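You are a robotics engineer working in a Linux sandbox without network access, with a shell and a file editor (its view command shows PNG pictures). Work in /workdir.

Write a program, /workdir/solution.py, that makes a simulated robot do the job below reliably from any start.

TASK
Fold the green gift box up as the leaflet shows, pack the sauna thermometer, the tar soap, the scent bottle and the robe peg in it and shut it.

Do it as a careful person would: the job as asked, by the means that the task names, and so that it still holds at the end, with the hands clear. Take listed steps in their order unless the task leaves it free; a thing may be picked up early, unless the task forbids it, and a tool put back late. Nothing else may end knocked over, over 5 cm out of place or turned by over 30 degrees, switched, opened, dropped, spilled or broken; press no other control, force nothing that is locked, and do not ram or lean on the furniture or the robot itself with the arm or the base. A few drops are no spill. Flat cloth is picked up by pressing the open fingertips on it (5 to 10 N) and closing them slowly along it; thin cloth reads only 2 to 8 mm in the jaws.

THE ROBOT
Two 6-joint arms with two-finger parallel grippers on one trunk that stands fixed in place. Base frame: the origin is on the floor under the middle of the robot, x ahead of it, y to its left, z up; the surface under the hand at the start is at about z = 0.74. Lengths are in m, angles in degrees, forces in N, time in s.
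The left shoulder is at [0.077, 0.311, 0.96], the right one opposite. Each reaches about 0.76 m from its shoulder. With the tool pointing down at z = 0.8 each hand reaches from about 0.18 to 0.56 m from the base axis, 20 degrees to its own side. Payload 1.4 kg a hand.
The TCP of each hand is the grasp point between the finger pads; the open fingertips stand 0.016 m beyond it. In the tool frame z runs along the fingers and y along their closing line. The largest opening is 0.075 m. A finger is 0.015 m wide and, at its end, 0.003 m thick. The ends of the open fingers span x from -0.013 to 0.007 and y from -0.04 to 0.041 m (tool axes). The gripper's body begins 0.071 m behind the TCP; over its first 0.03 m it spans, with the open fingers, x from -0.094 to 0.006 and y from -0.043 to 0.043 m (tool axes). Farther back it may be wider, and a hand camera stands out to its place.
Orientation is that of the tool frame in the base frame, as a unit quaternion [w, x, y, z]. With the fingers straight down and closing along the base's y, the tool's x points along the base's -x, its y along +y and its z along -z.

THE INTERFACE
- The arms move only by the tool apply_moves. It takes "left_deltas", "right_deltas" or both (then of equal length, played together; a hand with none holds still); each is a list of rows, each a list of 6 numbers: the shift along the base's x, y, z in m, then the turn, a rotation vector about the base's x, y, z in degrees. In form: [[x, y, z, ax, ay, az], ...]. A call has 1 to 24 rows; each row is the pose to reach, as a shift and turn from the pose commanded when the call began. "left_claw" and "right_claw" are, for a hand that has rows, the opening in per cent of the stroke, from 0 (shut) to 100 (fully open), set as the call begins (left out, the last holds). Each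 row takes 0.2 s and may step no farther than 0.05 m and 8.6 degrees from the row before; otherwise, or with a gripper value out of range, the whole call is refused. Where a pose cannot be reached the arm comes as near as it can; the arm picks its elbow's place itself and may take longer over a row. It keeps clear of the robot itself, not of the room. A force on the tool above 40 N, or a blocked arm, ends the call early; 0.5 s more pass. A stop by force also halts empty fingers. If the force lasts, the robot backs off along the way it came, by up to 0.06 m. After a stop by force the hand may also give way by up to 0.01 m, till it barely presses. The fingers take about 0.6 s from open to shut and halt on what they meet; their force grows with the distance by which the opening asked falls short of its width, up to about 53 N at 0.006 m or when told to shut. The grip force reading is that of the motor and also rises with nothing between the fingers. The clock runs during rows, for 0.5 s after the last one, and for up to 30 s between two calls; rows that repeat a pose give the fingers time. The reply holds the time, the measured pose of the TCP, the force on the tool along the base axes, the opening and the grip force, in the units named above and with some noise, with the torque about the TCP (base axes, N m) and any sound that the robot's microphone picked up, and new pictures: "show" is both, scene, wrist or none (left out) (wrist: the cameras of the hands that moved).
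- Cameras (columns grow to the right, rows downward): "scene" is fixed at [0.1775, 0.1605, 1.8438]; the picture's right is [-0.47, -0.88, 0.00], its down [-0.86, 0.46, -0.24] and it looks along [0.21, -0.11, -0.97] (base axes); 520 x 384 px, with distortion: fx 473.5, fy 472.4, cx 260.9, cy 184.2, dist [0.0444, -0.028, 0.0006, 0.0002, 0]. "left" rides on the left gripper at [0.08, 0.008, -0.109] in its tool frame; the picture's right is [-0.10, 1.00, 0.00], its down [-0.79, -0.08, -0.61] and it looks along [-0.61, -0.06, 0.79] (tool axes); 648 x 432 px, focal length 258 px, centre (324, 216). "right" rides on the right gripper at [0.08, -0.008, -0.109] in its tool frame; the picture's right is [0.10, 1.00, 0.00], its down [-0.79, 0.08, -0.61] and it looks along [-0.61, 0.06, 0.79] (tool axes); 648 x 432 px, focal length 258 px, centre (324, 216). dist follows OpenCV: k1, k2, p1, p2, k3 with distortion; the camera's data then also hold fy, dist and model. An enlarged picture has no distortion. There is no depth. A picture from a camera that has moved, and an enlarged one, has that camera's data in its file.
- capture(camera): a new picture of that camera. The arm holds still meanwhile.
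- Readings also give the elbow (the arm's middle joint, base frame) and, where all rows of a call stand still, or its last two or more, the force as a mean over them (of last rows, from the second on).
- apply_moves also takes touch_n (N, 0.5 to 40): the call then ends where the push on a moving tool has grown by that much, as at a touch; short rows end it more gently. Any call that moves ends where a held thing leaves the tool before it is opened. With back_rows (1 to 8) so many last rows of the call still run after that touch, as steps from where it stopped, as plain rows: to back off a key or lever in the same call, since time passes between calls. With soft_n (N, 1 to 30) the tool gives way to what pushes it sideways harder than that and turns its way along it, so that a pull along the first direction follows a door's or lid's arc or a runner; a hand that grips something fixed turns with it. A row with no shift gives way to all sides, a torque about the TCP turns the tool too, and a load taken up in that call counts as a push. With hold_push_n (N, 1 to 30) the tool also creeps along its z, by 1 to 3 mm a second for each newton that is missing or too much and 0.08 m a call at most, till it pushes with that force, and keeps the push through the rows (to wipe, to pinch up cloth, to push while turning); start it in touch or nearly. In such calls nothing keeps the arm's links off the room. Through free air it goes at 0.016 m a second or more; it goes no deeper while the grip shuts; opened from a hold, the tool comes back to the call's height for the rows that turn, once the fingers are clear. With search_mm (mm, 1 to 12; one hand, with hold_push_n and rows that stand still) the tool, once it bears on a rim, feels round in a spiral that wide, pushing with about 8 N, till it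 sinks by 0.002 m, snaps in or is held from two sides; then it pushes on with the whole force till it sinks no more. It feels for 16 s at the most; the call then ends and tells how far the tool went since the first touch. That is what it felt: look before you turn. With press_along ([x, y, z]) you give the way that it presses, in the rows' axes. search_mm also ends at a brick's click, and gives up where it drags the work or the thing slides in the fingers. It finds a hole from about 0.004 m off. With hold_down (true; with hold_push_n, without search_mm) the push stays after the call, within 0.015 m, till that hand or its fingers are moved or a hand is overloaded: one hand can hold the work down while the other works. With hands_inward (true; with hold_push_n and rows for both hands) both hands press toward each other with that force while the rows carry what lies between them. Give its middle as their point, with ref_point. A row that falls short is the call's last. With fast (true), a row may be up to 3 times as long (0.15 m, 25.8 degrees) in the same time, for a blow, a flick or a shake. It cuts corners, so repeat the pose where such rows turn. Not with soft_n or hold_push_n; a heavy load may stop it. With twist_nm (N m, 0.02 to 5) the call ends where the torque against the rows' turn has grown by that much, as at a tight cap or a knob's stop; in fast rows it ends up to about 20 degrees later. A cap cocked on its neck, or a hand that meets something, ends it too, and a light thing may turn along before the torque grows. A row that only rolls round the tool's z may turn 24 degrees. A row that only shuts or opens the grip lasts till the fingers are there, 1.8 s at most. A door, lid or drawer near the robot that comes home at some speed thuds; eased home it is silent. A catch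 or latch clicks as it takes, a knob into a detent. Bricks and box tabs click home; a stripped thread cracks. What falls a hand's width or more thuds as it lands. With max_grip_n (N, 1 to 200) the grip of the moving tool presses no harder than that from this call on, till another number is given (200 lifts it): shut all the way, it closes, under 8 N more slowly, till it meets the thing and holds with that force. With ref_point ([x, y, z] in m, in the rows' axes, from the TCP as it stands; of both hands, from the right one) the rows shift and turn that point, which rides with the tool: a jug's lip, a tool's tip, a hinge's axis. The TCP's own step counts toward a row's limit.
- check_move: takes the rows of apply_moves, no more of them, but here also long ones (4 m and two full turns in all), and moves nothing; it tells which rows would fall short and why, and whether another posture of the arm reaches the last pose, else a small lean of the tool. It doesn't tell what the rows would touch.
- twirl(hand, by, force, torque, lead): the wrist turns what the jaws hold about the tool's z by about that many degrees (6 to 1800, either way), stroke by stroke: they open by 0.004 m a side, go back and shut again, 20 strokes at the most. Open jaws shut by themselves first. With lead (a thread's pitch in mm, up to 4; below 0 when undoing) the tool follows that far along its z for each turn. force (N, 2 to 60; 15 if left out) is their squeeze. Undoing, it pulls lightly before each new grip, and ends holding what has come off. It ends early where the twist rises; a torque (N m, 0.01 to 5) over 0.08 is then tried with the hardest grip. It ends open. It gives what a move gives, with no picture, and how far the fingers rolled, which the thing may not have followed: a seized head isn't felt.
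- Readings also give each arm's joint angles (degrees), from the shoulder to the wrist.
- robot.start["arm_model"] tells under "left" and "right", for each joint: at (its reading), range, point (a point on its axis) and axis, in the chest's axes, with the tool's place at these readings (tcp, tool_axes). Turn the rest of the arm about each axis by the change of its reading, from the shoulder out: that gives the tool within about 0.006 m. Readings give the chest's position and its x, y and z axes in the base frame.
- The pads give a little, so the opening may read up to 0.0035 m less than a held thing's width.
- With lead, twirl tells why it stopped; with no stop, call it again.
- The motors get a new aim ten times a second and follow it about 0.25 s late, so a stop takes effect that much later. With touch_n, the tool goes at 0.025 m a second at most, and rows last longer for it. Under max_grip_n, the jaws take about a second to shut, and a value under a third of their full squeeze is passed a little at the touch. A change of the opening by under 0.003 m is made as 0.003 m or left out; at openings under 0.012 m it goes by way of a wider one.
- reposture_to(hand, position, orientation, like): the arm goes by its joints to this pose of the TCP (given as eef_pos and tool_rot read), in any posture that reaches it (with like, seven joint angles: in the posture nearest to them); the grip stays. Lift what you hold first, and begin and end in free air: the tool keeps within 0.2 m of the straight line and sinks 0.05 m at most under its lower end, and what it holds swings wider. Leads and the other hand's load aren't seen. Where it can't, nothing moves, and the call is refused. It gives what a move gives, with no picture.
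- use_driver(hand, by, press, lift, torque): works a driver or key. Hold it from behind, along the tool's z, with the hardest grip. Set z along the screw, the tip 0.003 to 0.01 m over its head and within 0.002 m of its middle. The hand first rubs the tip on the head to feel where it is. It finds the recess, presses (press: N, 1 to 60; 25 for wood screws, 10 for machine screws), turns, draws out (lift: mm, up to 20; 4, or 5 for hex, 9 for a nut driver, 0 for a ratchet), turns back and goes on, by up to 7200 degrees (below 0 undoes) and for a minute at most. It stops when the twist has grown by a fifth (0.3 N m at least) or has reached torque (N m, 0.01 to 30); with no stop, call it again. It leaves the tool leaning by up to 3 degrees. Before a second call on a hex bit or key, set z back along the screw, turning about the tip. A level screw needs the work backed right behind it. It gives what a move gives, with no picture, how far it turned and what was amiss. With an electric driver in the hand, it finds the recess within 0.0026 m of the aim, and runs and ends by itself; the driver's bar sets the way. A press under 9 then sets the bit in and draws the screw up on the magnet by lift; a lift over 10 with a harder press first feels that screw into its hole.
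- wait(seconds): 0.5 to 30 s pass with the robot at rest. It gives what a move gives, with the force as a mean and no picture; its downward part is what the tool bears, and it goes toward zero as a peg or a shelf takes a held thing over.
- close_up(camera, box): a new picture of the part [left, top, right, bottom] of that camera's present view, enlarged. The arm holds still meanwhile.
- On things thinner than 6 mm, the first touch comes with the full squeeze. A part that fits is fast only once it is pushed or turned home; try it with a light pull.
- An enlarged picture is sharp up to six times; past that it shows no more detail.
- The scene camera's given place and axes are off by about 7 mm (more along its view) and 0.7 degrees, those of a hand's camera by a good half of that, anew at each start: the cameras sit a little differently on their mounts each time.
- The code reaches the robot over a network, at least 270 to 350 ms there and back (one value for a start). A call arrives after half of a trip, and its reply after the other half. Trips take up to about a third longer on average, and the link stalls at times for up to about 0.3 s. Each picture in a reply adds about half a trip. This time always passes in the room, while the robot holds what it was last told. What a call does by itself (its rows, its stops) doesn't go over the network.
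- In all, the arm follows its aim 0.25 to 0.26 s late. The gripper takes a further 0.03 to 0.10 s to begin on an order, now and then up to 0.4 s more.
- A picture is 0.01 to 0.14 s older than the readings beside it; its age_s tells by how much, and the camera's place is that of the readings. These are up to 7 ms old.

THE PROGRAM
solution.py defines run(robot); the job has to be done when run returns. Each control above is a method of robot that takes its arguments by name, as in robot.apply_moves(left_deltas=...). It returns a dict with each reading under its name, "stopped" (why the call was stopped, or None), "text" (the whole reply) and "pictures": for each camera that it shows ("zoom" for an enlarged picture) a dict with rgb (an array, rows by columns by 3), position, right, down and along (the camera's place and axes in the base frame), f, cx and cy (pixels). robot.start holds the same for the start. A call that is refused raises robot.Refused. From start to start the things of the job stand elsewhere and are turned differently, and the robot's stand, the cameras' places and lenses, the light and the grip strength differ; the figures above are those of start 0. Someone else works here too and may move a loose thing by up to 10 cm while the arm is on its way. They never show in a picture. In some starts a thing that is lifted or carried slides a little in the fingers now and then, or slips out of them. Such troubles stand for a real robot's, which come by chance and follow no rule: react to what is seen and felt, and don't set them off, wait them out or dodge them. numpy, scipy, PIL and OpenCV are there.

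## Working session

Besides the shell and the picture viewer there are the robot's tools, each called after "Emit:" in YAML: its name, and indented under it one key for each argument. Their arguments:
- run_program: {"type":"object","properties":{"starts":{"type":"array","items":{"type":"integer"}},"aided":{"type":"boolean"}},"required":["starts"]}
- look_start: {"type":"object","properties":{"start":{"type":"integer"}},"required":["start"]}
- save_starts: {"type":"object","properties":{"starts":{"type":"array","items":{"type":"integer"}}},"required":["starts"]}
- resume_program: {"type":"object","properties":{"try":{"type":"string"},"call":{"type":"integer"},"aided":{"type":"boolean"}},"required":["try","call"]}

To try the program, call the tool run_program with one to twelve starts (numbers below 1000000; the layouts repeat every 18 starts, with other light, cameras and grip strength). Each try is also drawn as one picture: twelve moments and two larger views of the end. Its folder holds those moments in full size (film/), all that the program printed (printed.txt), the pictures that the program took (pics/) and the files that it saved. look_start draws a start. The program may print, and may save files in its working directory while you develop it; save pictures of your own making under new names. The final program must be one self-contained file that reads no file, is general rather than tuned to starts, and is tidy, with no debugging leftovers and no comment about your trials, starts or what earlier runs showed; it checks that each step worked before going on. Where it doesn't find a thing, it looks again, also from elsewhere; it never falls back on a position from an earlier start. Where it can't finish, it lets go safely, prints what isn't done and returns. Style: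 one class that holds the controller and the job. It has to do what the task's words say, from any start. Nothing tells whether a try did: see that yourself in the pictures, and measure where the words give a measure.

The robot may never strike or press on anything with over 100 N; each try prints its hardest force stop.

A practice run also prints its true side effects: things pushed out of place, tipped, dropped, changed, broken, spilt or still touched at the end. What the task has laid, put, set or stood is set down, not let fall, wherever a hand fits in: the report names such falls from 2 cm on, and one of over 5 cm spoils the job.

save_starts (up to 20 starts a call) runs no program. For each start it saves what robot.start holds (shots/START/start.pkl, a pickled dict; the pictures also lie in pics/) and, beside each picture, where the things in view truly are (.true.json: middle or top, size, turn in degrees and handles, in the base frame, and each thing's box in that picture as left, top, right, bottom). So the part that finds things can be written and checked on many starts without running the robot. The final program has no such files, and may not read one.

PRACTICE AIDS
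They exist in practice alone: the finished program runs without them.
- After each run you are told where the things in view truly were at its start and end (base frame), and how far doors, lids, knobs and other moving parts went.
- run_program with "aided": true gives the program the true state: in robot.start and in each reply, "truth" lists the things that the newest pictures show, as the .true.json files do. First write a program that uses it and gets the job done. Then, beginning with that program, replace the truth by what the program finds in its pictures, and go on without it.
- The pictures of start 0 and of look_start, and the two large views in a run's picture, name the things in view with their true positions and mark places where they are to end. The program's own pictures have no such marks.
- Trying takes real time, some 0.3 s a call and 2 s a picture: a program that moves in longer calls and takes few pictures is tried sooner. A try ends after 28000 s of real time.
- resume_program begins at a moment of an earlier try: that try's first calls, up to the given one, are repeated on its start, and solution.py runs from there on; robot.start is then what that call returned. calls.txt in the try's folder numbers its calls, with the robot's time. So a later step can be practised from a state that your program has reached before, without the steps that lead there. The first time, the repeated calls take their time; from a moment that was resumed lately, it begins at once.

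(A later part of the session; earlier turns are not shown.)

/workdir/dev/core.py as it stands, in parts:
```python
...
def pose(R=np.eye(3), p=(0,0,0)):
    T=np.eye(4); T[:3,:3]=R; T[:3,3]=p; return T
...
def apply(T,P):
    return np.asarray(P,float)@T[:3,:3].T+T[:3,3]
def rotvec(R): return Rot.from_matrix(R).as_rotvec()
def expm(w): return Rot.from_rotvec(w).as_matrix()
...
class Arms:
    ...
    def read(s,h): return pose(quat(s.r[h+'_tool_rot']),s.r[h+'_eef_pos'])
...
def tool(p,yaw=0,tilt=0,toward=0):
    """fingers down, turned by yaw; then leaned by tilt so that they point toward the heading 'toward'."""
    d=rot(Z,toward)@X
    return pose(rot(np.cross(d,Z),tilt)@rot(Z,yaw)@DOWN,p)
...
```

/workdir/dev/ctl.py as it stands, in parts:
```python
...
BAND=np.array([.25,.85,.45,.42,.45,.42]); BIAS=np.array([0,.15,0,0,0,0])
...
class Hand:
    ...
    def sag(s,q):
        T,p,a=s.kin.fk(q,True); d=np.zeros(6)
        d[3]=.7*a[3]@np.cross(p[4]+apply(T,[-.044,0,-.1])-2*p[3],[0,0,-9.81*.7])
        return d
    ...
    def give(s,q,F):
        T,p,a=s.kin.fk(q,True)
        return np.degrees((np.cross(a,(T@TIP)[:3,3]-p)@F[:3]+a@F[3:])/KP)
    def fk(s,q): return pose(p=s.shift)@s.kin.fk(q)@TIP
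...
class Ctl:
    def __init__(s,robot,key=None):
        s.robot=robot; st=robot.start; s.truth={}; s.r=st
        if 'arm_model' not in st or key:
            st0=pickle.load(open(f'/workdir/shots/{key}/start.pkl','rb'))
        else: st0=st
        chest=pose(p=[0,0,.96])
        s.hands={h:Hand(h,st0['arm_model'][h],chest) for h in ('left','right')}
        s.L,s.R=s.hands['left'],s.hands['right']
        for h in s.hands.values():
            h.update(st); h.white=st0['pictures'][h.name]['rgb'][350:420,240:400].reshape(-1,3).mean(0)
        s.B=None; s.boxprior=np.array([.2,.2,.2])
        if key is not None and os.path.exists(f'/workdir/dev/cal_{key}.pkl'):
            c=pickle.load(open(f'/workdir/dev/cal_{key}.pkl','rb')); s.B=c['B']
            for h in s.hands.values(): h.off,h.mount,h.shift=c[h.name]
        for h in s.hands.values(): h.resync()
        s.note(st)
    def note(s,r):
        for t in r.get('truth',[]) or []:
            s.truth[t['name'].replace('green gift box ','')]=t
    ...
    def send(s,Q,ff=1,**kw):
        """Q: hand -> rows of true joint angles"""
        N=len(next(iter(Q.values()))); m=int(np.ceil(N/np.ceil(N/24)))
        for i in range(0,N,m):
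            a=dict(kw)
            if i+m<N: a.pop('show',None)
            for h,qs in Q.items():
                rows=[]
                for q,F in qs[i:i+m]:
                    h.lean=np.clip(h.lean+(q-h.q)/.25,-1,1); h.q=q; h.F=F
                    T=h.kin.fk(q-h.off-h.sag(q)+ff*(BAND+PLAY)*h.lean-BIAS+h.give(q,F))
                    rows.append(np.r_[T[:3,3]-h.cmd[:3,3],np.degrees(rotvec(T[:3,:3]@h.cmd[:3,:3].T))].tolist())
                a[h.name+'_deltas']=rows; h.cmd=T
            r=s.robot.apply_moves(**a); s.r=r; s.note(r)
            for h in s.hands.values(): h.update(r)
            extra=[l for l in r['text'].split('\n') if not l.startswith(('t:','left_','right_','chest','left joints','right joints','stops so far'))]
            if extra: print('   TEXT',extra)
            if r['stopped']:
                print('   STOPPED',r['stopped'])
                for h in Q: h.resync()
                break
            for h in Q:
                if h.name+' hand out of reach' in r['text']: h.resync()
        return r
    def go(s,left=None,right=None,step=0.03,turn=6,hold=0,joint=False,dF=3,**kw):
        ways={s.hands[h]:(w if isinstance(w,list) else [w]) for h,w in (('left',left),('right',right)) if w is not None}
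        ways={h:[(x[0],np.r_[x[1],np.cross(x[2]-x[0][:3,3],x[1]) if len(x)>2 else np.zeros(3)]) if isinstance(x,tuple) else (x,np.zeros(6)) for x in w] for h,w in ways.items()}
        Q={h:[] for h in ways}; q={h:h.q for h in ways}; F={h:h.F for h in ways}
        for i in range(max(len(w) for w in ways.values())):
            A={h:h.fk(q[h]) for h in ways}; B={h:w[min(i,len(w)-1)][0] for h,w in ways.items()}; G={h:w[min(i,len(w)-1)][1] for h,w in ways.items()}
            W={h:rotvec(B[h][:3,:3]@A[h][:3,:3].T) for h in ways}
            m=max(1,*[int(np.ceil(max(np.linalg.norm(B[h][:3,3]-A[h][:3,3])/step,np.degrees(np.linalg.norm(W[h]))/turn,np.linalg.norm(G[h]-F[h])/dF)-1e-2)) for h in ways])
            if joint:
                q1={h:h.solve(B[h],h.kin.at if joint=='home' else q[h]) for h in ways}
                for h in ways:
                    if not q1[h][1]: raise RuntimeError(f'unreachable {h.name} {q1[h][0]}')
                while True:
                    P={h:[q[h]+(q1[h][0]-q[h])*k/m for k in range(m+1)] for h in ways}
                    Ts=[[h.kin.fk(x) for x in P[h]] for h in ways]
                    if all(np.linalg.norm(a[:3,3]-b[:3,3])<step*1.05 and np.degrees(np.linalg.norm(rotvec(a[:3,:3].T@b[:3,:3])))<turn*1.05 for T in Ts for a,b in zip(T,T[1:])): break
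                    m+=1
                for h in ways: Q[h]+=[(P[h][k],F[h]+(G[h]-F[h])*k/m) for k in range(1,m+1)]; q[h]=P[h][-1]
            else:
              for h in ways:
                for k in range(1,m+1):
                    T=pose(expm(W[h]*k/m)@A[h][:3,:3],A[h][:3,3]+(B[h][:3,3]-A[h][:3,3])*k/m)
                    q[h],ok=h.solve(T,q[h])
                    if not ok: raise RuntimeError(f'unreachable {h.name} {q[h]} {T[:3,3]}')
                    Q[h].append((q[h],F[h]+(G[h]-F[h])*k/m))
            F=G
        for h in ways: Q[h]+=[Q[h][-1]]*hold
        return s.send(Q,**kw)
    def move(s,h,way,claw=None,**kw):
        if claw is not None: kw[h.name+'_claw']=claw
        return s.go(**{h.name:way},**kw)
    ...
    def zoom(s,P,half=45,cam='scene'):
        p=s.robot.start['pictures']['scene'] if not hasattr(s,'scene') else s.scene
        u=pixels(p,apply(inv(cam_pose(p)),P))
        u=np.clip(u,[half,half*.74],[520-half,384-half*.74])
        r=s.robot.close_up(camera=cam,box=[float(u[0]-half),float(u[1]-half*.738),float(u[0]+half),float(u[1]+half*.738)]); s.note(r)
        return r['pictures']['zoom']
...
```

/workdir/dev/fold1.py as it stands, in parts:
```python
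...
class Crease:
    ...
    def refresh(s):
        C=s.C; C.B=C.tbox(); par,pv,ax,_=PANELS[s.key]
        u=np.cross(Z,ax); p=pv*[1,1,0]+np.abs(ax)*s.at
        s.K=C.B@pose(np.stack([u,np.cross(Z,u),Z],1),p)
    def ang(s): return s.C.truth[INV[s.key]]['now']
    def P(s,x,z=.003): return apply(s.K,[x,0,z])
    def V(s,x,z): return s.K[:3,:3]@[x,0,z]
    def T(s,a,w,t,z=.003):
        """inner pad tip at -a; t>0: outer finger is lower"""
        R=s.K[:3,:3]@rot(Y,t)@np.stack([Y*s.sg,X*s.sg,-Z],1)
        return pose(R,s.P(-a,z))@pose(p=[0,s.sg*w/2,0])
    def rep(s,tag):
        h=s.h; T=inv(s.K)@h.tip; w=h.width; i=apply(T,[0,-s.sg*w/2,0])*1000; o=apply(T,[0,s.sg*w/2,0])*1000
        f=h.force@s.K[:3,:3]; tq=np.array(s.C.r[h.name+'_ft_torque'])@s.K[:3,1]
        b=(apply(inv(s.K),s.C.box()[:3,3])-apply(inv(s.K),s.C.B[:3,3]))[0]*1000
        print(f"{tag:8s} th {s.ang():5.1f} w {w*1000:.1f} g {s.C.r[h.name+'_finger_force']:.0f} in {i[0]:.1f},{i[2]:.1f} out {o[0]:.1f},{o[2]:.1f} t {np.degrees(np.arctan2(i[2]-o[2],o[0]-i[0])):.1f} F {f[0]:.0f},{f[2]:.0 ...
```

Emit:
run_program:
  starts: [0]
  aided: true

```text
start 0: the program ran to its end; ended at 23 s after 13 calls; force stops 0; side effects: wj box is still touched; picture: runs/025_start0/film.png
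truly, at the start (base frame, m): green gift box middle [0.347, 0.009, 0.741], turned -166.0 degrees; sauna thermometer middle [0.52, 0.206, 0.752], turned 115.0 degrees; green gift box inside top [0.348, 0.008, 0.743], turned -166.0 degrees; tar soap middle [0.466, 0.365, 0.752], turned -55.0 degrees; scent bottle middle [0.255, -0.38, 0.752], turned -120.0 degrees; robe peg middle [0.385, -0.379, 0.755], turned 104.0 degrees; green gift box lid middle [0.396, -0.191, 0.741], turned to 0.0 degrees (shut 90.0, open 0.0); green gift box right lid wing middle [0.285, -0.222, 0.741], turned to 0.0 degrees (shut 90.0, open 0.0); green gift box back wall middle [0.372, -0.094, 0.741], turned to -0.0 degrees (shut 90.0, open 0.0); green gift box right back ear middle [0.25, -0.123, 0.741], turned to 0.0 degrees (shut 90.0, open 0.0); green gift box lid flap middle [0.419, -0.284, 0.741], turned to 0.0 degrees (shut 90.0, open 0.0); green gift box left lid wing middle [0.509, -0.167, 0.741], turned to 0.0 degrees (shut 90.0, open 0.0); green gift box left back ear middle [0.494, -0.063, 0.741], turned to 0.0 degrees (shut 90.0, open 0.0); green gift box right side middle [0.225, -0.021, 0.741], turned to 0.0 degrees (shut 90.0, open 0.0); green gift box left side middle [0.469, 0.039, 0.741], turned to 0.0 degrees (shut 90.0, open 0.0); green gift box front wall middle [0.322, 0.112, 0.741], turned to -0.0 degrees (shut 90.0, open 0.0)
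truly, at the end (base frame, m): green gift box middle [0.338, 0.006, 0.741], turned -165.0 degrees; sauna thermometer middle [0.52, 0.206, 0.752], turned 115.0 degrees; green gift box inside top [0.339, 0.004, 0.743], turned -165.0 degrees; tar soap middle [0.466, 0.365, 0.752], turned -55.0 degrees; scent bottle middle [0.255, -0.38, 0.752], turned -120.0 degrees; robe peg middle [0.385, -0.379, 0.755], turned 104.0 degrees; green gift box left side middle [0.459, 0.038, 0.747], turned to 12.6 degrees (shut 90.0, open 0.0); green gift box left front ear middle [0.431, 0.142, 0.747], turned to 0.0 degrees (shut 90.0, open 0.0); green gift box front wall middle [0.311, 0.108, 0.742], turned to 0.3 degrees (shut 90.0, open 0.0); green gift box wall top middle [0.304, 0.134, 0.742], turned to -0.0 degrees (shut 90.0, open 0.0); green gift box left back ear middle [0.486, -0.064, 0.747], turned to 0.0 degrees (shut 90.0, open 0.0); green gift box inner wall middle [0.297, 0.16, 0.742], turned to -0.0 degrees (shut 90.0, open 0.0); green gift box back wall middle [0.365, -0.097, 0.741], turned to -0.0 degrees (shut 90.0, open 0.0); green gift box right side middle [0.217, -0.027, 0.742], turned to 0.0 degrees (shut 90.0, open 0.0); leaflet middle [0.702, 0.061, 0.873], turned -97.0 degrees; green gift box right front ear middle [0.189, 0.077, 0.742], turned to 0.1 degrees (shut 90.0, open 0.0)
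truly, parts that move: green gift box lid turns from 90 (shut) to 0 (open) degrees: 0 at the start, 0 to 0 on the way, 0 at the end; green gift box right lid wing turns from 90 (shut) to 0 (open) degrees: 0 at the start, 0 to 0 on the way, 0 at the end; green gift box back wall turns from 90 (shut) to 0 (open) degrees: -0 at the start, -0 to -0 on the way, -0 at the end; green gift box right back ear turns from 90 (shut) to 0 (open) degrees: 0 at the start, 0 to 0 on the way, 0 at the end; green gift box lid flap turns from 90 (shut) to 0 (open) degrees: 0 at the start, 0 to 0 on the way, 0 at the end; green gift box left lid wing turns from 90 (shut) to 0 (open) degrees: 0 at the start, 0 to 0 on the way, 0 at the end; green gift box left back ear turns from 90 (shut) to 0 (open) degrees: 0 at the start, 0 to 0 on the way, 0 at the end; green gift box right side turns from 90 (shut) to 0 (open) degrees: 0 at the start, 0 to 0 on the way, 0 at the end
grip     th   0.1 w 64.0 g 7 in -15.4,-0.7 out 48.6,-3.2 t 2.2 F 1,22 M 0.41 box 2
roll     th   1.8 w 64.0 g 6 in -17.4,-0.4 out 46.6,-1.9 t 1.4 F 5,22 M 0.81 box 2
G18      th   1.8 w 64.0 g 15 in -17.2,-0.3 out 46.8,-1.8 t 1.3 F 3,22 M 0.66 box 2
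tilt -8  th  14.2 w 63.2 g 15 in -19.5,-1.1 out 43.2,6.9 t -7.3 F 6,23 M 0.83 box 2
tilt -16 th  24.7 w 59.7 g 10 in -17.8,-0.2 out 39.8,15.7 t -15.4 F 4,22 M 0.57 box 1
tilt -24 th  31.9 w 52.6 g 8 in -12.9,-0.5 out 35.5,20.2 t -23.2 F 7,21 M 0.43 box 1
tilt -32 th  35.5 w 43.7 g 15 in -8.1,0.2 out 29.1,23.1 t -31.6 F 9,19 M 0.36 box -4
open     th  12.6 w 69.8 g 0 in -15.4,4.5 out 43.7,41.5 t -32.1 F -1,3 M -0.01 box -10
```

```bash
cd /workdir
cat > solution.py <<'E'
import sys; sys.path.insert(0,'/workdir/dev')
from fold1 import *
def run(robot):
    C=Ctl(robot,'0'); h=C.L
    C.go(right=tool([.33,-.42,.95]),joint=True)
    K=Crease(C,h,'sideL',-.05,1)
    C.move(h,K.T(.014,.072,3,.04),claw=96,joint=True)
    C.zoom(K.P(0),70); a=.016
    for G,n,S,ts in ((17,26,3,(-16,-30)),(12,24,3,(-15,-30,-42)),(12,24,3,(-15,-30,-42)),(12,24,3,(-15,-30,-42))):
        K.refresh(); P=K.P(-a); w=a+K.L*np.cos(np.radians(K.ang())); N=K.V(0,-n); NS=K.V(-S,-n)
        C.move(h,K.T(a,w+.007,3,.008),claw=(w+.007)/.00075,max_grip_n=200)
        C.move(h,[K.T(a,w+.007,3),(K.T(a,w+.007,3),N,P)],step=.01,dF=5)
        C.move(h,(K.T(a,w,3),N,P),claw=0,max_grip_n=7,hold=2); K.rep('grip')
        C.move(h,(K.T(a,h.width,1),NS,P),max_grip_n=G)
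        for t in ts:
            if h.width<.01 or C.r['stopped']: break
            C.move(h,(K.T(a,h.width-.002,t),NS,P),turn=4); K.rep(f'tilt {t}')
        C.move(h,(K.T(a,h.width,t),[0,0,-8],P),max_grip_n=200,claw=96,dF=6); K.rep('open')
        if K.ang()>45: break
    for t in (0,-15,-30,-45):
        K.refresh(); a=.004; P=K.P(-a)
        C.move(h,(K.T(a,.05,3),[0,0,-8],P),claw=66)
        C.move(h,(K.T(a,.003,0),[0,0,-8],P),claw=0,step=.008,hold=2)
        C.move(h,(K.T(a,.003,t),[0,0,-8],P),turn=5); K.rep(f'fold {t}')
        C.move(h,(K.T(a,.06,t),[0,0,-8],P),claw=80,step=.008); K.rep('open')
    C.r=robot.wait(seconds=20); C.note(C.r); K.rep('20s')
E
```

```text
(no output)
```

Emit:
run_program:
  starts: [0]
  aided: true

```text
start 0: the program crashed; ended at 58 s after 33 calls; force stops 0; side effects: wj box is still touched; wj box left side is still touched; picture: runs/026_start0/film.png
truly, at the start (base frame, m): green gift box middle [0.347, 0.009, 0.741], turned -166.0 degrees; sauna thermometer middle [0.52, 0.206, 0.752], turned 115.0 degrees; green gift box inside top [0.348, 0.008, 0.743], turned -166.0 degrees; tar soap middle [0.466, 0.365, 0.752], turned -55.0 degrees; scent bottle middle [0.255, -0.38, 0.752], turned -120.0 degrees; robe peg middle [0.385, -0.379, 0.755], turned 104.0 degrees; green gift box lid middle [0.396, -0.191, 0.741], turned to 0.0 degrees (shut 90.0, open 0.0); green gift box right lid wing middle [0.285, -0.222, 0.741], turned to 0.0 degrees (shut 90.0, open 0.0); green gift box back wall middle [0.372, -0.094, 0.741], turned to -0.0 degrees (shut 90.0, open 0.0); green gift box right back ear middle [0.25, -0.123, 0.741], turned to 0.0 degrees (shut 90.0, open 0.0); green gift box lid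 flap middle [0.419, -0.284, 0.741], turned to 0.0 degrees (shut 90.0, open 0.0); green gift box left lid wing middle [0.509, -0.167, 0.741], turned to 0.0 degrees (shut 90.0, open 0.0); green gift box left back ear middle [0.494, -0.063, 0.741], turned to 0.0 degrees (shut 90.0, open 0.0); green gift box right side middle [0.225, -0.021, 0.741], turned to 0.0 degrees (shut 90.0, open 0.0); green gift box left side middle [0.469, 0.039, 0.741], turned to 0.0 degrees (shut 90.0, open 0.0); green gift box front wall middle [0.322, 0.112, 0.741], turned to -0.0 degrees (shut 90.0, open 0.0)
truly, at the end (base frame, m): green gift box middle [0.322, -0.004, 0.741], turned -162.0 degrees; sauna thermometer middle [0.52, 0.206, 0.752], turned 115.0 degrees; green gift box inside top [0.323, -0.006, 0.743], turned -162.0 degrees; tar soap middle [0.466, 0.365, 0.752], turned -55.0 degrees; scent bottle middle [0.255, -0.38, 0.752], turned -120.0 degrees; robe peg middle [0.385, -0.379, 0.755], turned 104.0 degrees; green gift box left side middle [0.408, 0.025, 0.763], turned to 117.3 degrees (shut 90.0, open 0.0); green gift box left front ear middle [0.374, 0.126, 0.763], turned to 0.0 degrees (shut 90.0, open 0.0); green gift box front wall middle [0.289, 0.096, 0.742], turned to 0.3 degrees (shut 90.0, open 0.0); green gift box wall top middle [0.28, 0.122, 0.742], turned to -0.0 degrees (shut 90.0, open 0.0); green gift box inner wall middle [0.272, 0.148, 0.742], turned to -0.0 degrees (shut 90.0, open 0.0); green gift box left back ear middle [0.442, -0.075, 0.763], turned to 0.0 degrees (shut 90.0, open 0.0); green gift box back wall middle [0.356, -0.104, 0.742], turned to 0.0 degrees (shut 90.0, open 0.0); green gift box right side middle [0.203, -0.044, 0.742],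 turned to 0.0 degrees (shut 90.0, open 0.0); green gift box right front ear middle [0.169, 0.058, 0.742], turned to 0.3 degrees (shut 90.0, open 0.0); green gift box left lid wing middle [0.498, -0.166, 0.742], turned to 0.2 degrees (shut 90.0, open 0.0)
truly, parts that move: green gift box lid turns from 90 (shut) to 0 (open) degrees: 0 at the start, 0 to 0 on the way, 0 at the end; green gift box right lid wing turns from 90 (shut) to 0 (open) degrees: 0 at the start, 0 to 0 on the way, 0 at the end; green gift box back wall turns from 90 (shut) to 0 (open) degrees: -0 at the start, -0 to 0.1 on the way, 0 at the end; green gift box right back ear turns from 90 (shut) to 0 (open) degrees: 0 at the start, 0 to 0 on the way, 0 at the end; green gift box lid flap turns from 90 (shut) to 0 (open) degrees: 0 at the start, 0 to 0 on the way, 0 at the end; green gift box left lid wing turns from 90 (shut) to 0 (open) degrees: 0 at the start, 0 to 0.2 on the way, 0.2 at the end; green gift box left back ear turns from 90 (shut) to 0 (open) degrees: 0 at the start, 0 to 0 on the way, 0 at the end; green gift box right side turns from 90 (shut) to 0 (open) degrees: 0 at the start, 0 to 0 on the way, 0 at the end
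grip     th   0.2 w 63.6 g 6 in -14.7,-0.8 out 48.9,-3.3 t 2.3 F -1,22 M 0.57 box 1
tilt -16 th  24.8 w 61.2 g 13 in -19.4,-0.6 out 39.8,15.2 t -14.9 F 6,22 M 0.70 box 1
tilt -30 th  39.3 w 51.9 g 8 in -13.6,-0.4 out 31.7,25.0 t -29.3 F 6,20 M 0.31 box 1
open     th  14.7 w 71.0 g 0 in -12.4,3.7 out 47.3,42.1 t -32.7 F 4,5 M 0.11 box -6
grip     th  14.7 w 62.8 g 6 in -15.9,-0.1 out 46.8,-2.8 t 2.4 F -0,20 M 0.20 box -3
tilt -15 th  36.9 w 55.0 g 9 in -19.5,-0.3 out 33.9,12.9 t -13.9 F 5,22 M 0.55 box -3
tilt -30 th  51.6 w 48.8 g 5 in -18.2,0.2 out 24.8,23.4 t -28.4 F 5,21 M 0.31 box -5
tilt -42 th  57.7 w 43.3 g 10 in -15.5,0.3 out 17.3,28.5 t -40.6 F 6,23 M 0.28 box -8
open     th  25.3 w 71.8 g 0 in -12.7,3.9 out 38.3,54.5 t -44.7 F 3,9 M 0.07 box -8
grip     th  25.3 w 56.9 g 4 in -13.7,-0.1 out 43.2,-2.7 t 2.5 F -0,21 M 0.25 box -5
tilt -15 th  46.3 w 46.8 g 8 in -16.9,-0.1 out 28.4,11.5 t -14.4 F 6,21 M 0.40 box -5
tilt -30 th  61.3 w 41.7 g 7 in -14.3,0.1 out 22.1,20.3 t -29.0 F 6,19 M 0.30 box -5
tilt -42 th  73.0 w 39.0 g 11 in -13.9,0.8 out 15.4,26.5 t -41.4 F 6,23 M 0.22 box -6
open     th  34.1 w 71.0 g 0 in -11.7,3.8 out 37.4,55.0 t -46.2 F 3,11 M 0.09 box -6
grip     th  34.0 w 51.9 g 5 in -13.7,0.0 out 38.1,-2.5 t 2.8 F 0,22 M 0.25 box -5
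tilt -15 th  91.0 w 17.5 g 0 in -16.8,0.8 out 0.3,4.6 t -12.6 F 1,22 M 0.14 box -4
tilt -30 th 117.3 w 2.3 g 27 in -15.5,0.2 out -13.4,1.3 t -27.3 F 7,21 M 0.22 box -7
Traceback (most recent call last):
  File "solution.py", line 18, in run
    C.move(h,(K.T(a,h.width,t),[0,0,-8],P),max_grip_n=200,claw=96,dF=6); K.rep('open')
    ~~~~~~^^^^^^^^^^^^^^^^^^^^^^^^^^^^^^^^^^^^^^^^^^^^^^^^^^^^^^^^^^^^^
  File "/workdir/dev/ctl.py", line 120, in move
    return s.go(**{h.name:way},**kw)
           ~~~~^^^^^^^^^^^^^^^^^^^^^
  File "/workdir/dev/ctl.py", line 117, in go
    return s.send(Q,**kw)
           ~~~~~~^^^^^^^^
  File "/workdir/dev/ctl.py", line 79, in send
    r=s.robot.apply_moves(**a); s.r=r; s.note(r)
Refused: row 3 steps farther than a row can; nothing moved
```

```bash
cd /workdir; cat $(ls -d runs/*/ | tail -1)printed.txt | cut -c1-160 | head -8
```

```text
grip     th   0.2 w 63.6 g 6 in -14.7,-0.8 out 48.9,-3.3 t 2.3 F -1,22 M 0.57 box 1
tilt -16 th  24.8 w 61.2 g 13 in -19.4,-0.6 out 39.8,15.2 t -14.9 F 6,22 M 0.70 box 1
tilt -30 th  39.3 w 51.9 g 8 in -13.6,-0.4 out 31.7,25.0 t -29.3 F 6,20 M 0.31 box 1
open     th  14.7 w 71.0 g 0 in -12.4,3.7 out 47.3,42.1 t -32.7 F 4,5 M 0.11 box -6
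grip     th  14.7 w 62.8 g 6 in -15.9,-0.1 out 46.8,-2.8 t 2.4 F -0,20 M 0.20 box -3
tilt -15 th  36.9 w 55.0 g 9 in -19.5,-0.3 out 33.9,12.9 t -13.9 F 5,22 M 0.55 box -3
tilt -30 th  51.6 w 48.8 g 5 in -18.2,0.2 out 24.8,23.4 t -28.4 F 5,21 M 0.31 box -5
tilt -42 th  57.7 w 43.3 g 10 in -15.5,0.3 out 17.3,28.5 t -40.6 F 6,23 M 0.28 box -8
```

```bash
cd /workdir
python3 - <<'E'
s=open('/workdir/dev/ctl.py').read()
old=s[s.index("        N=len(next(iter(Q.values())))"):s.index("            r=s.robot.apply_moves(**a)")]
new='''        rows={h:[] for h in Q}; last={h:h.cmd for h in Q}
        for items in zip(*Q.values()):
            nxt={}
            for h,(q,F) in zip(Q,items):
                h.lean=np.clip(h.lean+(q-h.q)/.25,-1,1); h.q=q; h.F=F
                nxt[h]=h.kin.fk(q-h.off-h.sag(q)+ff*(BAND+PLAY)*h.lean-BIAS+h.give(q,F))
            W={h:rotvec(nxt[h][:3,:3]@last[h][:3,:3].T) for h in Q}
            m=int(max(max(np.linalg.norm(nxt[h][:3,3]-last[h][:3,3])/.048,np.degrees(np.linalg.norm(W[h]))/8.3) for h in Q))+1
            for h in Q: rows[h]+=[pose(expm(W[h]*k/m)@last[h][:3,:3],last[h][:3,3]+(nxt[h][:3,3]-last[h][:3,3])*k/m) for k in range(1,m+1)]
            last=nxt
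        N=len(rows[h]); m=int(np.ceil(N/np.ceil(N/24)))
        for i in range(0,N,m):
            a=dict(kw)
            if i+m<N: a.pop('show',None)
            for h in Q:
                a[h.name+'_deltas']=[np.r_[T[:3,3]-h.cmd[:3,3],np.degrees(rotvec(T[:3,:3]@h.cmd[:3,:3].T))].tolist() for T in rows[h][i:i+m]]
                h.cmd=rows[h][i:i+m][-1]
'''
s=s.replace(old,new)
open('/workdir/dev/ctl.py','w').write(s)
E
cat > solution.py <<'E'
import sys; sys.path.insert(0,'/workdir/dev')
from fold1 import *
def run(robot):
    C=Ctl(robot,'0'); h=C.L; R=C.R
    C.go(right=tool([.33,-.42,.95]),joint=True)
    K=Crease(C,h,'sideL',-.05,1)
    C.move(h,K.T(.014,.072,3,.04),claw=96,joint=True)
    C.zoom(K.P(0),70); a=.016
    G,n,S=17,26,3
    K.refresh(); P=K.P(-a); w=a+K.L; N=K.V(0,-n); NS=K.V(-S,-n)
    C.move(h,[K.T(a,w+.007,3),(K.T(a,w+.007,3),N,P)],step=.01,dF=5)
    C.move(h,(K.T(a,w,3),N,P),claw=0,max_grip_n=7,hold=2); K.rep('grip')
    C.move(h,(K.T(a,h.width,1),NS,P),max_grip_n=G)
    C.move(h,(K.T(a,h.width-.004,-30),NS,P),turn=4); K.rep(f'tilt')
    C.move(h,[K.T(a,.07,-30,.006),K.T(a,.07,0,.05)],max_grip_n=200,claw=96,dF=6); K.rep('open')
    K.refresh()
    # right hand holds, left sweeps
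    H=tool(apply(C.B,[0.02,.10,.003]),20)
    C.go(right=pose(p=[0,0,.06])@H,right_claw=100,joint=True)
    C.go(right=[H,(H,[0,0,-20])],dF=5)
    def S(th,r,t,pre=0):
        th=np.radians(th); u=np.array([np.cos(th),np.sin(th)]); n=np.array([np.sin(th),-np.cos(th)])
        p=u*r+n*.0015+[0,.0015]
        return p
    def tipT(x,z,t): return K.T(-x,0,t,z)@pose(p=[0,.003,0])
    C.move(h,tipT(.065,.04,20),claw=0)
    C.move(h,[tipT(.06,.002,20),tipT(.043,.002,20)],step=.01); K.rep('in')
    for th,r,t in ((30,.039,20),(45,.039,20),(60,.039,15),(80,.039,10),(100,.039,5),(120,.038,0),(140,.037,0),(160,.036,0),(175,.036,0)):
        x,z=S(th,r,t); c,s_=np.cos(np.radians(th)),np.sin(np.radians(th))
        C.move(h,(tipT(x,z,t),K.V(-6*s_-2*c,6*c-2*s_)),step=.008); K.rep(f'to {th}')
        if th in (100,140):
            x2,z2=S(20,.039,t)
            C.move(h,[tipT(0.02,.04,t),tipT(.05,.03,t)],step=.01); K.rep('   free')
            C.move(h,[tipT(.02,.03,t),tipT(0,.038,t)],step=.01)
    C.move(h,(tipT(x,z,t),[0,0,-18]),hold=2); K.rep('press')
    C.move(h,[tipT(-.03,.03,0),tipT(0,.04,0),tipT(.03,.04,0)],step=.015); K.rep('free')
    C.zoom(K.P(0),70)
    C.r=robot.wait(seconds=30); C.note(C.r); K.rep('30s')
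E
```

```text
(no output)
```

Emit:
run_program:
  starts: [0]
  aided: true

```text
start 0: the program crashed; ended at 24 s after 10 calls; force stops 0; side effects: none; picture: runs/027_start0/film.png
truly, at the start (base frame, m): green gift box middle [0.347, 0.009, 0.741], turned -166.0 degrees; sauna thermometer middle [0.52, 0.206, 0.752], turned 115.0 degrees; green gift box inside top [0.348, 0.008, 0.743], turned -166.0 degrees; tar soap middle [0.466, 0.365, 0.752], turned -55.0 degrees; scent bottle middle [0.255, -0.38, 0.752], turned -120.0 degrees; robe peg middle [0.385, -0.379, 0.755], turned 104.0 degrees; green gift box lid middle [0.396, -0.191, 0.741], turned to 0.0 degrees (shut 90.0, open 0.0); green gift box right lid wing middle [0.285, -0.222, 0.741], turned to 0.0 degrees (shut 90.0, open 0.0); green gift box back wall middle [0.372, -0.094, 0.741], turned to -0.0 degrees (shut 90.0, open 0.0); green gift box right back ear middle [0.25, -0.123, 0.741], turned to 0.0 degrees (shut 90.0, open 0.0); green gift box lid flap middle [0.419, -0.284, 0.741], turned to 0.0 degrees (shut 90.0, open 0.0); green gift box left lid wing middle [0.509, -0.167, 0.741], turned to 0.0 degrees (shut 90.0, open 0.0); green gift box left back ear middle [0.494, -0.063, 0.741], turned to 0.0 degrees (shut 90.0, open 0.0); green gift box right side middle [0.225, -0.021, 0.741], turned to 0.0 degrees (shut 90.0, open 0.0); green gift box left side middle [0.469, 0.039, 0.741], turned to 0.0 degrees (shut 90.0, open 0.0); green gift box front wall middle [0.322, 0.112, 0.741], turned to -0.0 degrees (shut 90.0, open 0.0)
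truly, at the end (base frame, m): green gift box middle [0.344, 0.008, 0.742], turned -166.0 degrees; sauna thermometer middle [0.52, 0.206, 0.752], turned 115.0 degrees; green gift box inside top [0.344, 0.007, 0.743], turned -166.0 degrees; tar soap middle [0.466, 0.365, 0.752], turned -55.0 degrees; green gift box back wall middle [0.37, -0.094, 0.742], turned to -0.0 degrees (shut 90.0, open 0.0); green gift box left front ear middle [0.438, 0.143, 0.748], turned to 0.0 degrees (shut 90.0, open 0.0); green gift box left side middle [0.465, 0.039, 0.748], turned to 15.5 degrees (shut 90.0, open 0.0); green gift box left back ear middle [0.491, -0.062, 0.748], turned to 0.0 degrees (shut 90.0, open 0.0); green gift box lid middle [0.395, -0.191, 0.741], turned to 0.0 degrees (shut 90.0, open 0.0); green gift box right back ear middle [0.248, -0.125, 0.742], turned to 0.0 degrees (shut 90.0, open 0.0); green gift box front wall middle [0.317, 0.111, 0.742], turned to 0.3 degrees (shut 90.0, open 0.0); green gift box right side middle [0.222, -0.023, 0.742], turned to -0.0 degrees (shut 90.0, open 0.0); green gift box wall top middle [0.31, 0.137, 0.742], turned to 0.0 degrees (shut 90.0, open 0.0); green gift box inner wall middle [0.304, 0.163, 0.742], turned to -0.0 degrees (shut 90.0, open 0.0); green gift box left lid wing middle [0.508, -0.166, 0.742], turned to 0.1 degrees (shut 90.0, open 0.0); green gift box right lid wing middle [0.284, -0.223, 0.741], turned to -0.0 degrees (shut 90.0, open 0.0)
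truly, parts that move: green gift box lid turns from 90 (shut) to 0 (open) degrees: 0 at the start, 0 to 0 on the way, 0 at the end; green gift box right lid wing turns from 90 (shut) to 0 (open) degrees: 0 at the start, 0 to 0 on the way, -0 at the end; green gift box back wall turns from 90 (shut) to 0 (open) degrees: -0 at the start, -0 to 0.1 on the way, -0 at the end; green gift box right back ear turns from 90 (shut) to 0 (open) degrees: 0 at the start, 0 to 0 on the way, 0 at the end; green gift box lid flap turns from 90 (shut) to 0 (open) degrees: 0 at the start, 0 to 0 on the way, 0 at the end; green gift box left lid wing turns from 90 (shut) to 0 (open) degrees: 0 at the start, 0 to 0.1 on the way, 0.1 at the end; green gift box left back ear turns from 90 (shut) to 0 (open) degrees: 0 at the start, 0 to 0 on the way, 0 at the end; green gift box right side turns from 90 (shut) to 0 (open) degrees: 0 at the start, 0 to 0 on the way, -0 at the end
grip     th   0.1 w 64.0 g 6 in -15.5,-0.6 out 48.5,-3.1 t 2.2 F 1,23 M 0.44 box 1
tilt     th  39.5 w 55.0 g 5 in -18.2,-0.4 out 30.1,25.8 t -28.5 F 7,22 M 0.40 box -0
open     th  15.5 w 71.8 g 0 in -18.8,50.3 out 53.0,50.1 t 0.2 F -3,1 M -0.03 box -4
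   TEXT ['right hand out of reach, approached as far as the arm can: row 5 (row 5: the arm would meet the other arm; short by 0.004 m and 0.0 degrees)']
Traceback (most recent call last):
  File "solution.py", line 26, in run
    C.move(h,tipT(.065,.04,20),claw=0)
    ~~~~~~^^^^^^^^^^^^^^^^^^^^^^^^^^^^
  File "/workdir/dev/ctl.py", line 126, in move
    return s.go(**{h.name:way},**kw)
           ~~~~^^^^^^^^^^^^^^^^^^^^^
  File "/workdir/dev/ctl.py", line 119, in go
    if not ok: raise RuntimeError(f'unreachable {h.name} {q[h]} {T[:3,3]}')
               ^^^^^^^^^^^^^^^^^^^^^^^^^^^^^^^^^^^^^^^^^^^^^^^^^^^^^^^^^^^^
RuntimeError: unreachable left [ 27.3693  76.9215  23.6241  86.9555  83.3725 -48.9351] [0.4738 0.0927 0.7845]
```

```bash
cd /workdir; cat > solution.py <<'E'
import sys; sys.path.insert(0,'/workdir/dev')
from fold1 import *
def run(robot):
    C=Ctl(robot,'0'); h=C.L; R=C.R
    C.go(right=tool([.33,-.42,.95]),joint=True)
    K=Crease(C,h,'sideL',-.05,1)
    C.move(h,K.T(.014,.072,3,.04),claw=96,joint=True)
    C.zoom(K.P(0),70)
    def land(a,n):
        K.refresh(); P=K.P(-a); w=a+K.L*np.cos(np.radians(K.ang()))+.002; wo=min(.075,w+.008)
        C.move(h,[K.T(a,wo,3,.008),K.T(a,wo,3),(K.T(a,wo,3),K.V(0,-n),P)],step=.012,dF=6,claw=wo/.00075,max_grip_n=200)
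        C.move(h,(K.T(a,w,3),K.V(0,-n),P),claw=0,max_grip_n=7,hold=2); K.rep('grip')
        return P
    def release(a,t):
        C.move(h,[(K.T(a,.07,t*.7),K.V(0,-8),K.P(-a)),K.T(a,.075,3,.006)],max_grip_n=200,claw=100,dF=6,step=.012); K.rep('open')
    a=.018; P=land(a,26); NS=K.V(-2,-26)
    C.move(h,(K.T(a,h.width,1),NS,P),max_grip_n=17)
    C.move(h,(K.T(a,h.width-.001,-15),NS,P),turn=4); K.rep('tilt')
    C.move(h,(K.T(a,h.width-.004,-38),NS,P),turn=4,max_grip_n=10); K.rep('tilt')
    release(a,-38)
    a=.02; P=land(a,22); NS=K.V(-2,-22)
    C.move(h,(K.T(a,h.width-.004,-20),NS,P),turn=4,max_grip_n=10); K.rep('tilt')
    C.move(h,(K.T(a,h.width-.008,-42),NS,P),turn=4); K.rep('tilt')
    release(a,-42)
    a=.028; P=land(a,22); NS=K.V(-2,-22)
    C.move(h,(K.T(a,.045,-15),NS,P),turn=4,max_grip_n=12); K.rep('tilt')
    C.move(h,(K.T(a,.015,-35),NS,P),turn=4); K.rep('tilt')
    release(a,-35)
    a=.052; K.refresh(); P=K.P(-a); NS=K.V(-2,-22)
    C.move(h,[K.T(a,.075,3,.008),(K.T(a,.075,-5),NS,P),(K.T(a,.075,-30),NS,P)],step=.012,dF=6); K.rep('lean')
    for w in (.05,.035,.025,.018,.012):
        C.move(h,(K.T(a,w,-30),NS,P),claw=w/.00075,max_grip_n=16,hold=2); K.rep(f'w {w}')
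    release(a,-30)
    C.r=robot.wait(seconds=30); C.note(C.r); K.rep('30s')
E
```

```text
(no output)
```

Emit:
run_program:
  starts: [0]
  aided: true

```text
start 0: the program ran to its end; ended at 87 s after 27 calls; force stops 0; side effects: wj box left side is still touched; picture: runs/028_start0/film.png
truly, at the start (base frame, m): green gift box middle [0.347, 0.009, 0.741], turned -166.0 degrees; sauna thermometer middle [0.52, 0.206, 0.752], turned 115.0 degrees; green gift box inside top [0.348, 0.008, 0.743], turned -166.0 degrees; tar soap middle [0.466, 0.365, 0.752], turned -55.0 degrees; scent bottle middle [0.255, -0.38, 0.752], turned -120.0 degrees; robe peg middle [0.385, -0.379, 0.755], turned 104.0 degrees; green gift box lid middle [0.396, -0.191, 0.741], turned to 0.0 degrees (shut 90.0, open 0.0); green gift box right lid wing middle [0.285, -0.222, 0.741], turned to 0.0 degrees (shut 90.0, open 0.0); green gift box back wall middle [0.372, -0.094, 0.741], turned to -0.0 degrees (shut 90.0, open 0.0); green gift box right back ear middle [0.25, -0.123, 0.741], turned to 0.0 degrees (shut 90.0, open 0.0); green gift box lid flap middle [0.419, -0.284, 0.741], turned to 0.0 degrees (shut 90.0, open 0.0); green gift box left lid wing middle [0.509, -0.167, 0.741], turned to 0.0 degrees (shut 90.0, open 0.0); green gift box left back ear middle [0.494, -0.063, 0.741], turned to 0.0 degrees (shut 90.0, open 0.0); green gift box right side middle [0.225, -0.021, 0.741], turned to 0.0 degrees (shut 90.0, open 0.0); green gift box left side middle [0.469, 0.039, 0.741], turned to 0.0 degrees (shut 90.0, open 0.0); green gift box front wall middle [0.322, 0.112, 0.741], turned to -0.0 degrees (shut 90.0, open 0.0)
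truly, at the end (base frame, m): green gift box middle [0.309, -0.016, 0.744], turned -160.0 degrees; sauna thermometer middle [0.52, 0.206, 0.752], turned 115.0 degrees; green gift box inside top [0.309, -0.018, 0.745], turned -160.0 degrees; tar soap middle [0.466, 0.365, 0.752], turned -55.0 degrees; scent bottle middle [0.255, -0.38, 0.752], turned -120.0 degrees; robe peg middle [0.385, -0.379, 0.755], turned 104.0 degrees; green gift box left side middle [0.427, 0.026, 0.744], turned to 6.7 degrees (shut 90.0, open 0.0); green gift box left front ear middle [0.39, 0.127, 0.744], turned to 0.0 degrees (shut 90.0, open 0.0); green gift box front wall middle [0.273, 0.083, 0.744], turned to 0.2 degrees (shut 90.0, open 0.0); green gift box wall top middle [0.264, 0.109, 0.744], turned to -0.0 degrees (shut 90.0, open 0.0); green gift box inner wall middle [0.255, 0.134, 0.744], turned to -0.0 degrees (shut 90.0, open 0.0); green gift box left back ear middle [0.462, -0.073, 0.744], turned to 0.0 degrees (shut 90.0, open 0.0); green gift box back wall middle [0.344, -0.116, 0.744], turned to 0.3 degrees (shut 90.0, open 0.0); green gift box right side middle [0.19, -0.059, 0.746], turned to 0.0 degrees (shut 90.0, open 0.0); green gift box right front ear middle [0.154, 0.042, 0.747], turned to 0.1 degrees (shut 90.0, open 0.0); green gift box left lid wing middle [0.488, -0.175, 0.742], turned to 0.5 degrees (shut 90.0, open 0.0)
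truly, parts that move: green gift box lid turns from 90 (shut) to 0 (open) degrees: 0 at the start, 0 to 0 on the way, 0 at the end; green gift box right lid wing turns from 90 (shut) to 0 (open) degrees: 0 at the start, 0 to 0 on the way, 0 at the end; green gift box back wall turns from 90 (shut) to 0 (open) degrees: -0 at the start, -0 to 0.7 on the way, 0.3 at the end; green gift box right back ear turns from 90 (shut) to 0 (open) degrees: 0 at the start, 0 to 0.4 on the way, 0.3 at the end; green gift box lid flap turns from 90 (shut) to 0 (open) degrees: 0 at the start, 0 to 0 on the way, 0 at the end; green gift box left lid wing turns from 90 (shut) to 0 (open) degrees: 0 at the start, 0 to 0.5 on the way, 0.5 at the end; green gift box left back ear turns from 90 (shut) to 0 (open) degrees: 0 at the start, 0 to 0 on the way, 0 at the end; green gift box right side turns from 90 (shut) to 0 (open) degrees: 0 at the start, 0 to 0.1 on the way, 0 at the end
grip     th  -0.0 w 65.5 g 9 in -16.3,-0.5 out 49.1,-3.1 t 2.2 F 1,23 M 0.37 box 1
tilt     th  23.7 w 63.6 g 14 in -20.8,0.1 out 40.9,15.4 t -13.9 F 4,24 M 0.71 box 1
tilt     th   6.3 w 0.0 g 0 in -18.0,0.6 out -18.0,0.6 t 0.0 F 1,20 M -0.04 box 1
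open     th   6.3 w 74.9 g 0 in -20.2,5.9 out 54.6,1.9 t 3.1 F -7,1 M -0.05 box 1
grip     th   6.3 w 67.5 g 6 in -18.0,-0.1 out 49.4,-2.6 t 2.1 F -1,19 M 0.40 box 1
tilt     th  35.9 w 59.3 g 7 in -19.2,1.1 out 36.7,21.0 t -19.6 F 4,19 M 0.56 box -1
tilt     th  46.9 w 43.7 g 13 in -16.2,1.1 out 16.8,29.7 t -40.9 F 7,19 M 0.19 box -11
open     th  23.4 w 74.9 g 0 in -21.9,6.2 out 52.9,1.8 t 3.3 F -6,1 M -0.02 box -13
grip     th  23.5 w 69.0 g 5 in -23.7,0.6 out 45.3,-1.9 t 2.0 F 0,23 M 0.57 box 1
tilt     th  55.8 w 60.1 g 7 in -26.7,1.7 out 30.9,18.6 t -16.4 F 4,17 M 0.31 box 1
tilt     th  75.0 w 42.5 g 7 in -24.1,0.7 out 9.9,26.3 t -37.0 F 10,19 M 0.02 box -8
open     th  35.6 w 74.9 g 0 in -30.7,5.8 out 44.1,1.4 t 3.4 F -5,1 M -0.10 box -18
lean     th  35.7 w 73.7 g 0 in -53.9,2.4 out 10.7,37.9 t -28.8 F 3,20 M 0.53 box -14
w 0.05   th  35.6 w 52.3 g 0 in -53.9,2.0 out -8.7,28.3 t -30.1 F 2,23 M 0.30 box -14
w 0.035  th  35.6 w 34.7 g 0 in -54.1,1.6 out -23.8,18.5 t -29.3 F 2,24 M 0.26 box -14
w 0.025  th  35.6 w 22.6 g 0 in -53.8,1.7 out -34.2,12.9 t -29.7 F 2,24 M 0.07 box -14
w 0.018  th  35.6 w 18.3 g 0 in -53.7,2.1 out -37.9,11.2 t -29.8 F 3,23 M 0.09 box -14
w 0.012  th  35.6 w 9.7 g 0 in -53.8,1.6 out -45.3,6.3 t -29.5 F 3,24 M 0.02 box -13
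open     th   9.3 w 74.9 g 0 in -49.3,10.7 out 25.5,8.2 t 1.9 F -3,3 M -0.10 box -13
30s      th   6.7 w 74.9 g 0 in -49.3,10.7 out 25.5,8.2 t 1.9 F -3,3 M -0.15 box -13
```

```bash
cd /workdir; cat >> dev/fold1.py <<'E'
    def W(s,a,n,S=0,M=0):
        """wrench: n on the inner tip, S inward, M folding torque"""
        return (s.V(-S,-n),s.P(-a),-s.K[:3,1]*M)
    def go(s,a,w,t,n,S=0,M=0,z=.003,**kw):
        return s.C.move(s.h,(s.T(a,w,t,z),*s.W(a,n,S,M)),**kw)
    def land(s,a,n):
        s.refresh(); w=a+s.L*np.cos(np.radians(s.ang()))+.002; wo=min(.075,w+.008)
        s.C.move(s.h,[s.T(a,wo,3,.008),s.T(a,wo,3),(s.T(a,wo,3),*s.W(a,n))],step=.012,dF=6,claw=wo/.00075,max_grip_n=200)
        s.go(a,w,3,n,claw=0,max_grip_n=7,hold=2); s.rep('grip')
    def release(s,a,t):
        s.C.move(s.h,[(s.T(a,.07,t*.7),*s.W(a,10)),(s.T(a,.075,0),*s.W(a,3)),s.T(a,.075,0,.007)],max_grip_n=200,claw=100,dF=6,step=.012); s.rep('open')
E
python3 - <<'E'
s=open('/workdir/dev/ctl.py').read()
s=s.replace("np.cross(x[2]-x[0][:3,3],x[1]) if len(x)>2","np.cross(x[2]-x[0][:3,3],x[1])+(x[3] if len(x)>3 else 0) if len(x)>2")
open('/workdir/dev/ctl.py','w').write(s)
E
cat > solution.py <<'E'
import sys; sys.path.insert(0,'/workdir/dev')
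from fold1 import *
def run(robot):
    C=Ctl(robot,'0'); h=C.L; R=C.R
    C.go(right=tool([.33,-.42,.95]),joint=True)
    K=Crease(C,h,'sideL',-.05,1)
    C.move(h,K.T(.014,.072,3,.04),claw=96,joint=True)
    C.zoom(K.P(0),70)
    a=.018; K.land(a,26)
    K.go(a,h.width,1,26,1,.2,max_grip_n=17)
    K.go(a,h.width-.002,-30,26,0,.4,turn=4); K.rep('tilt')
    K.release(a,-30)
    for i in range(4):
        a=min(.035,.068-K.L*np.cos(np.radians(K.ang()))); K.land(a,24)
        for t in (-12,-26,-40):
            K.go(a,h.width-.002,t,24,0,.3,turn=4,max_grip_n=13); K.rep('tilt')
        w=h.width
        K.release(a,t)
        if K.ang()>58: break
    a=.052; K.refresh()
    C.move(h,[K.T(a,.075,3,.008),(K.T(a,.075,-5),*K.W(a,22)),(K.T(a,.075,-25),*K.W(a,22))],step=.012,dF=6); K.rep('lean')
    for w in (.05,.035,.025,.018,.012):
        K.go(a,w,-30,22,0,.2,claw=w/.00075,max_grip_n=16,hold=2); K.rep(f'w {w}')
    K.release(a,-30)
    C.r=robot.wait(seconds=30); C.note(C.r); K.rep('30s')
E
```

```text
(no output)
```

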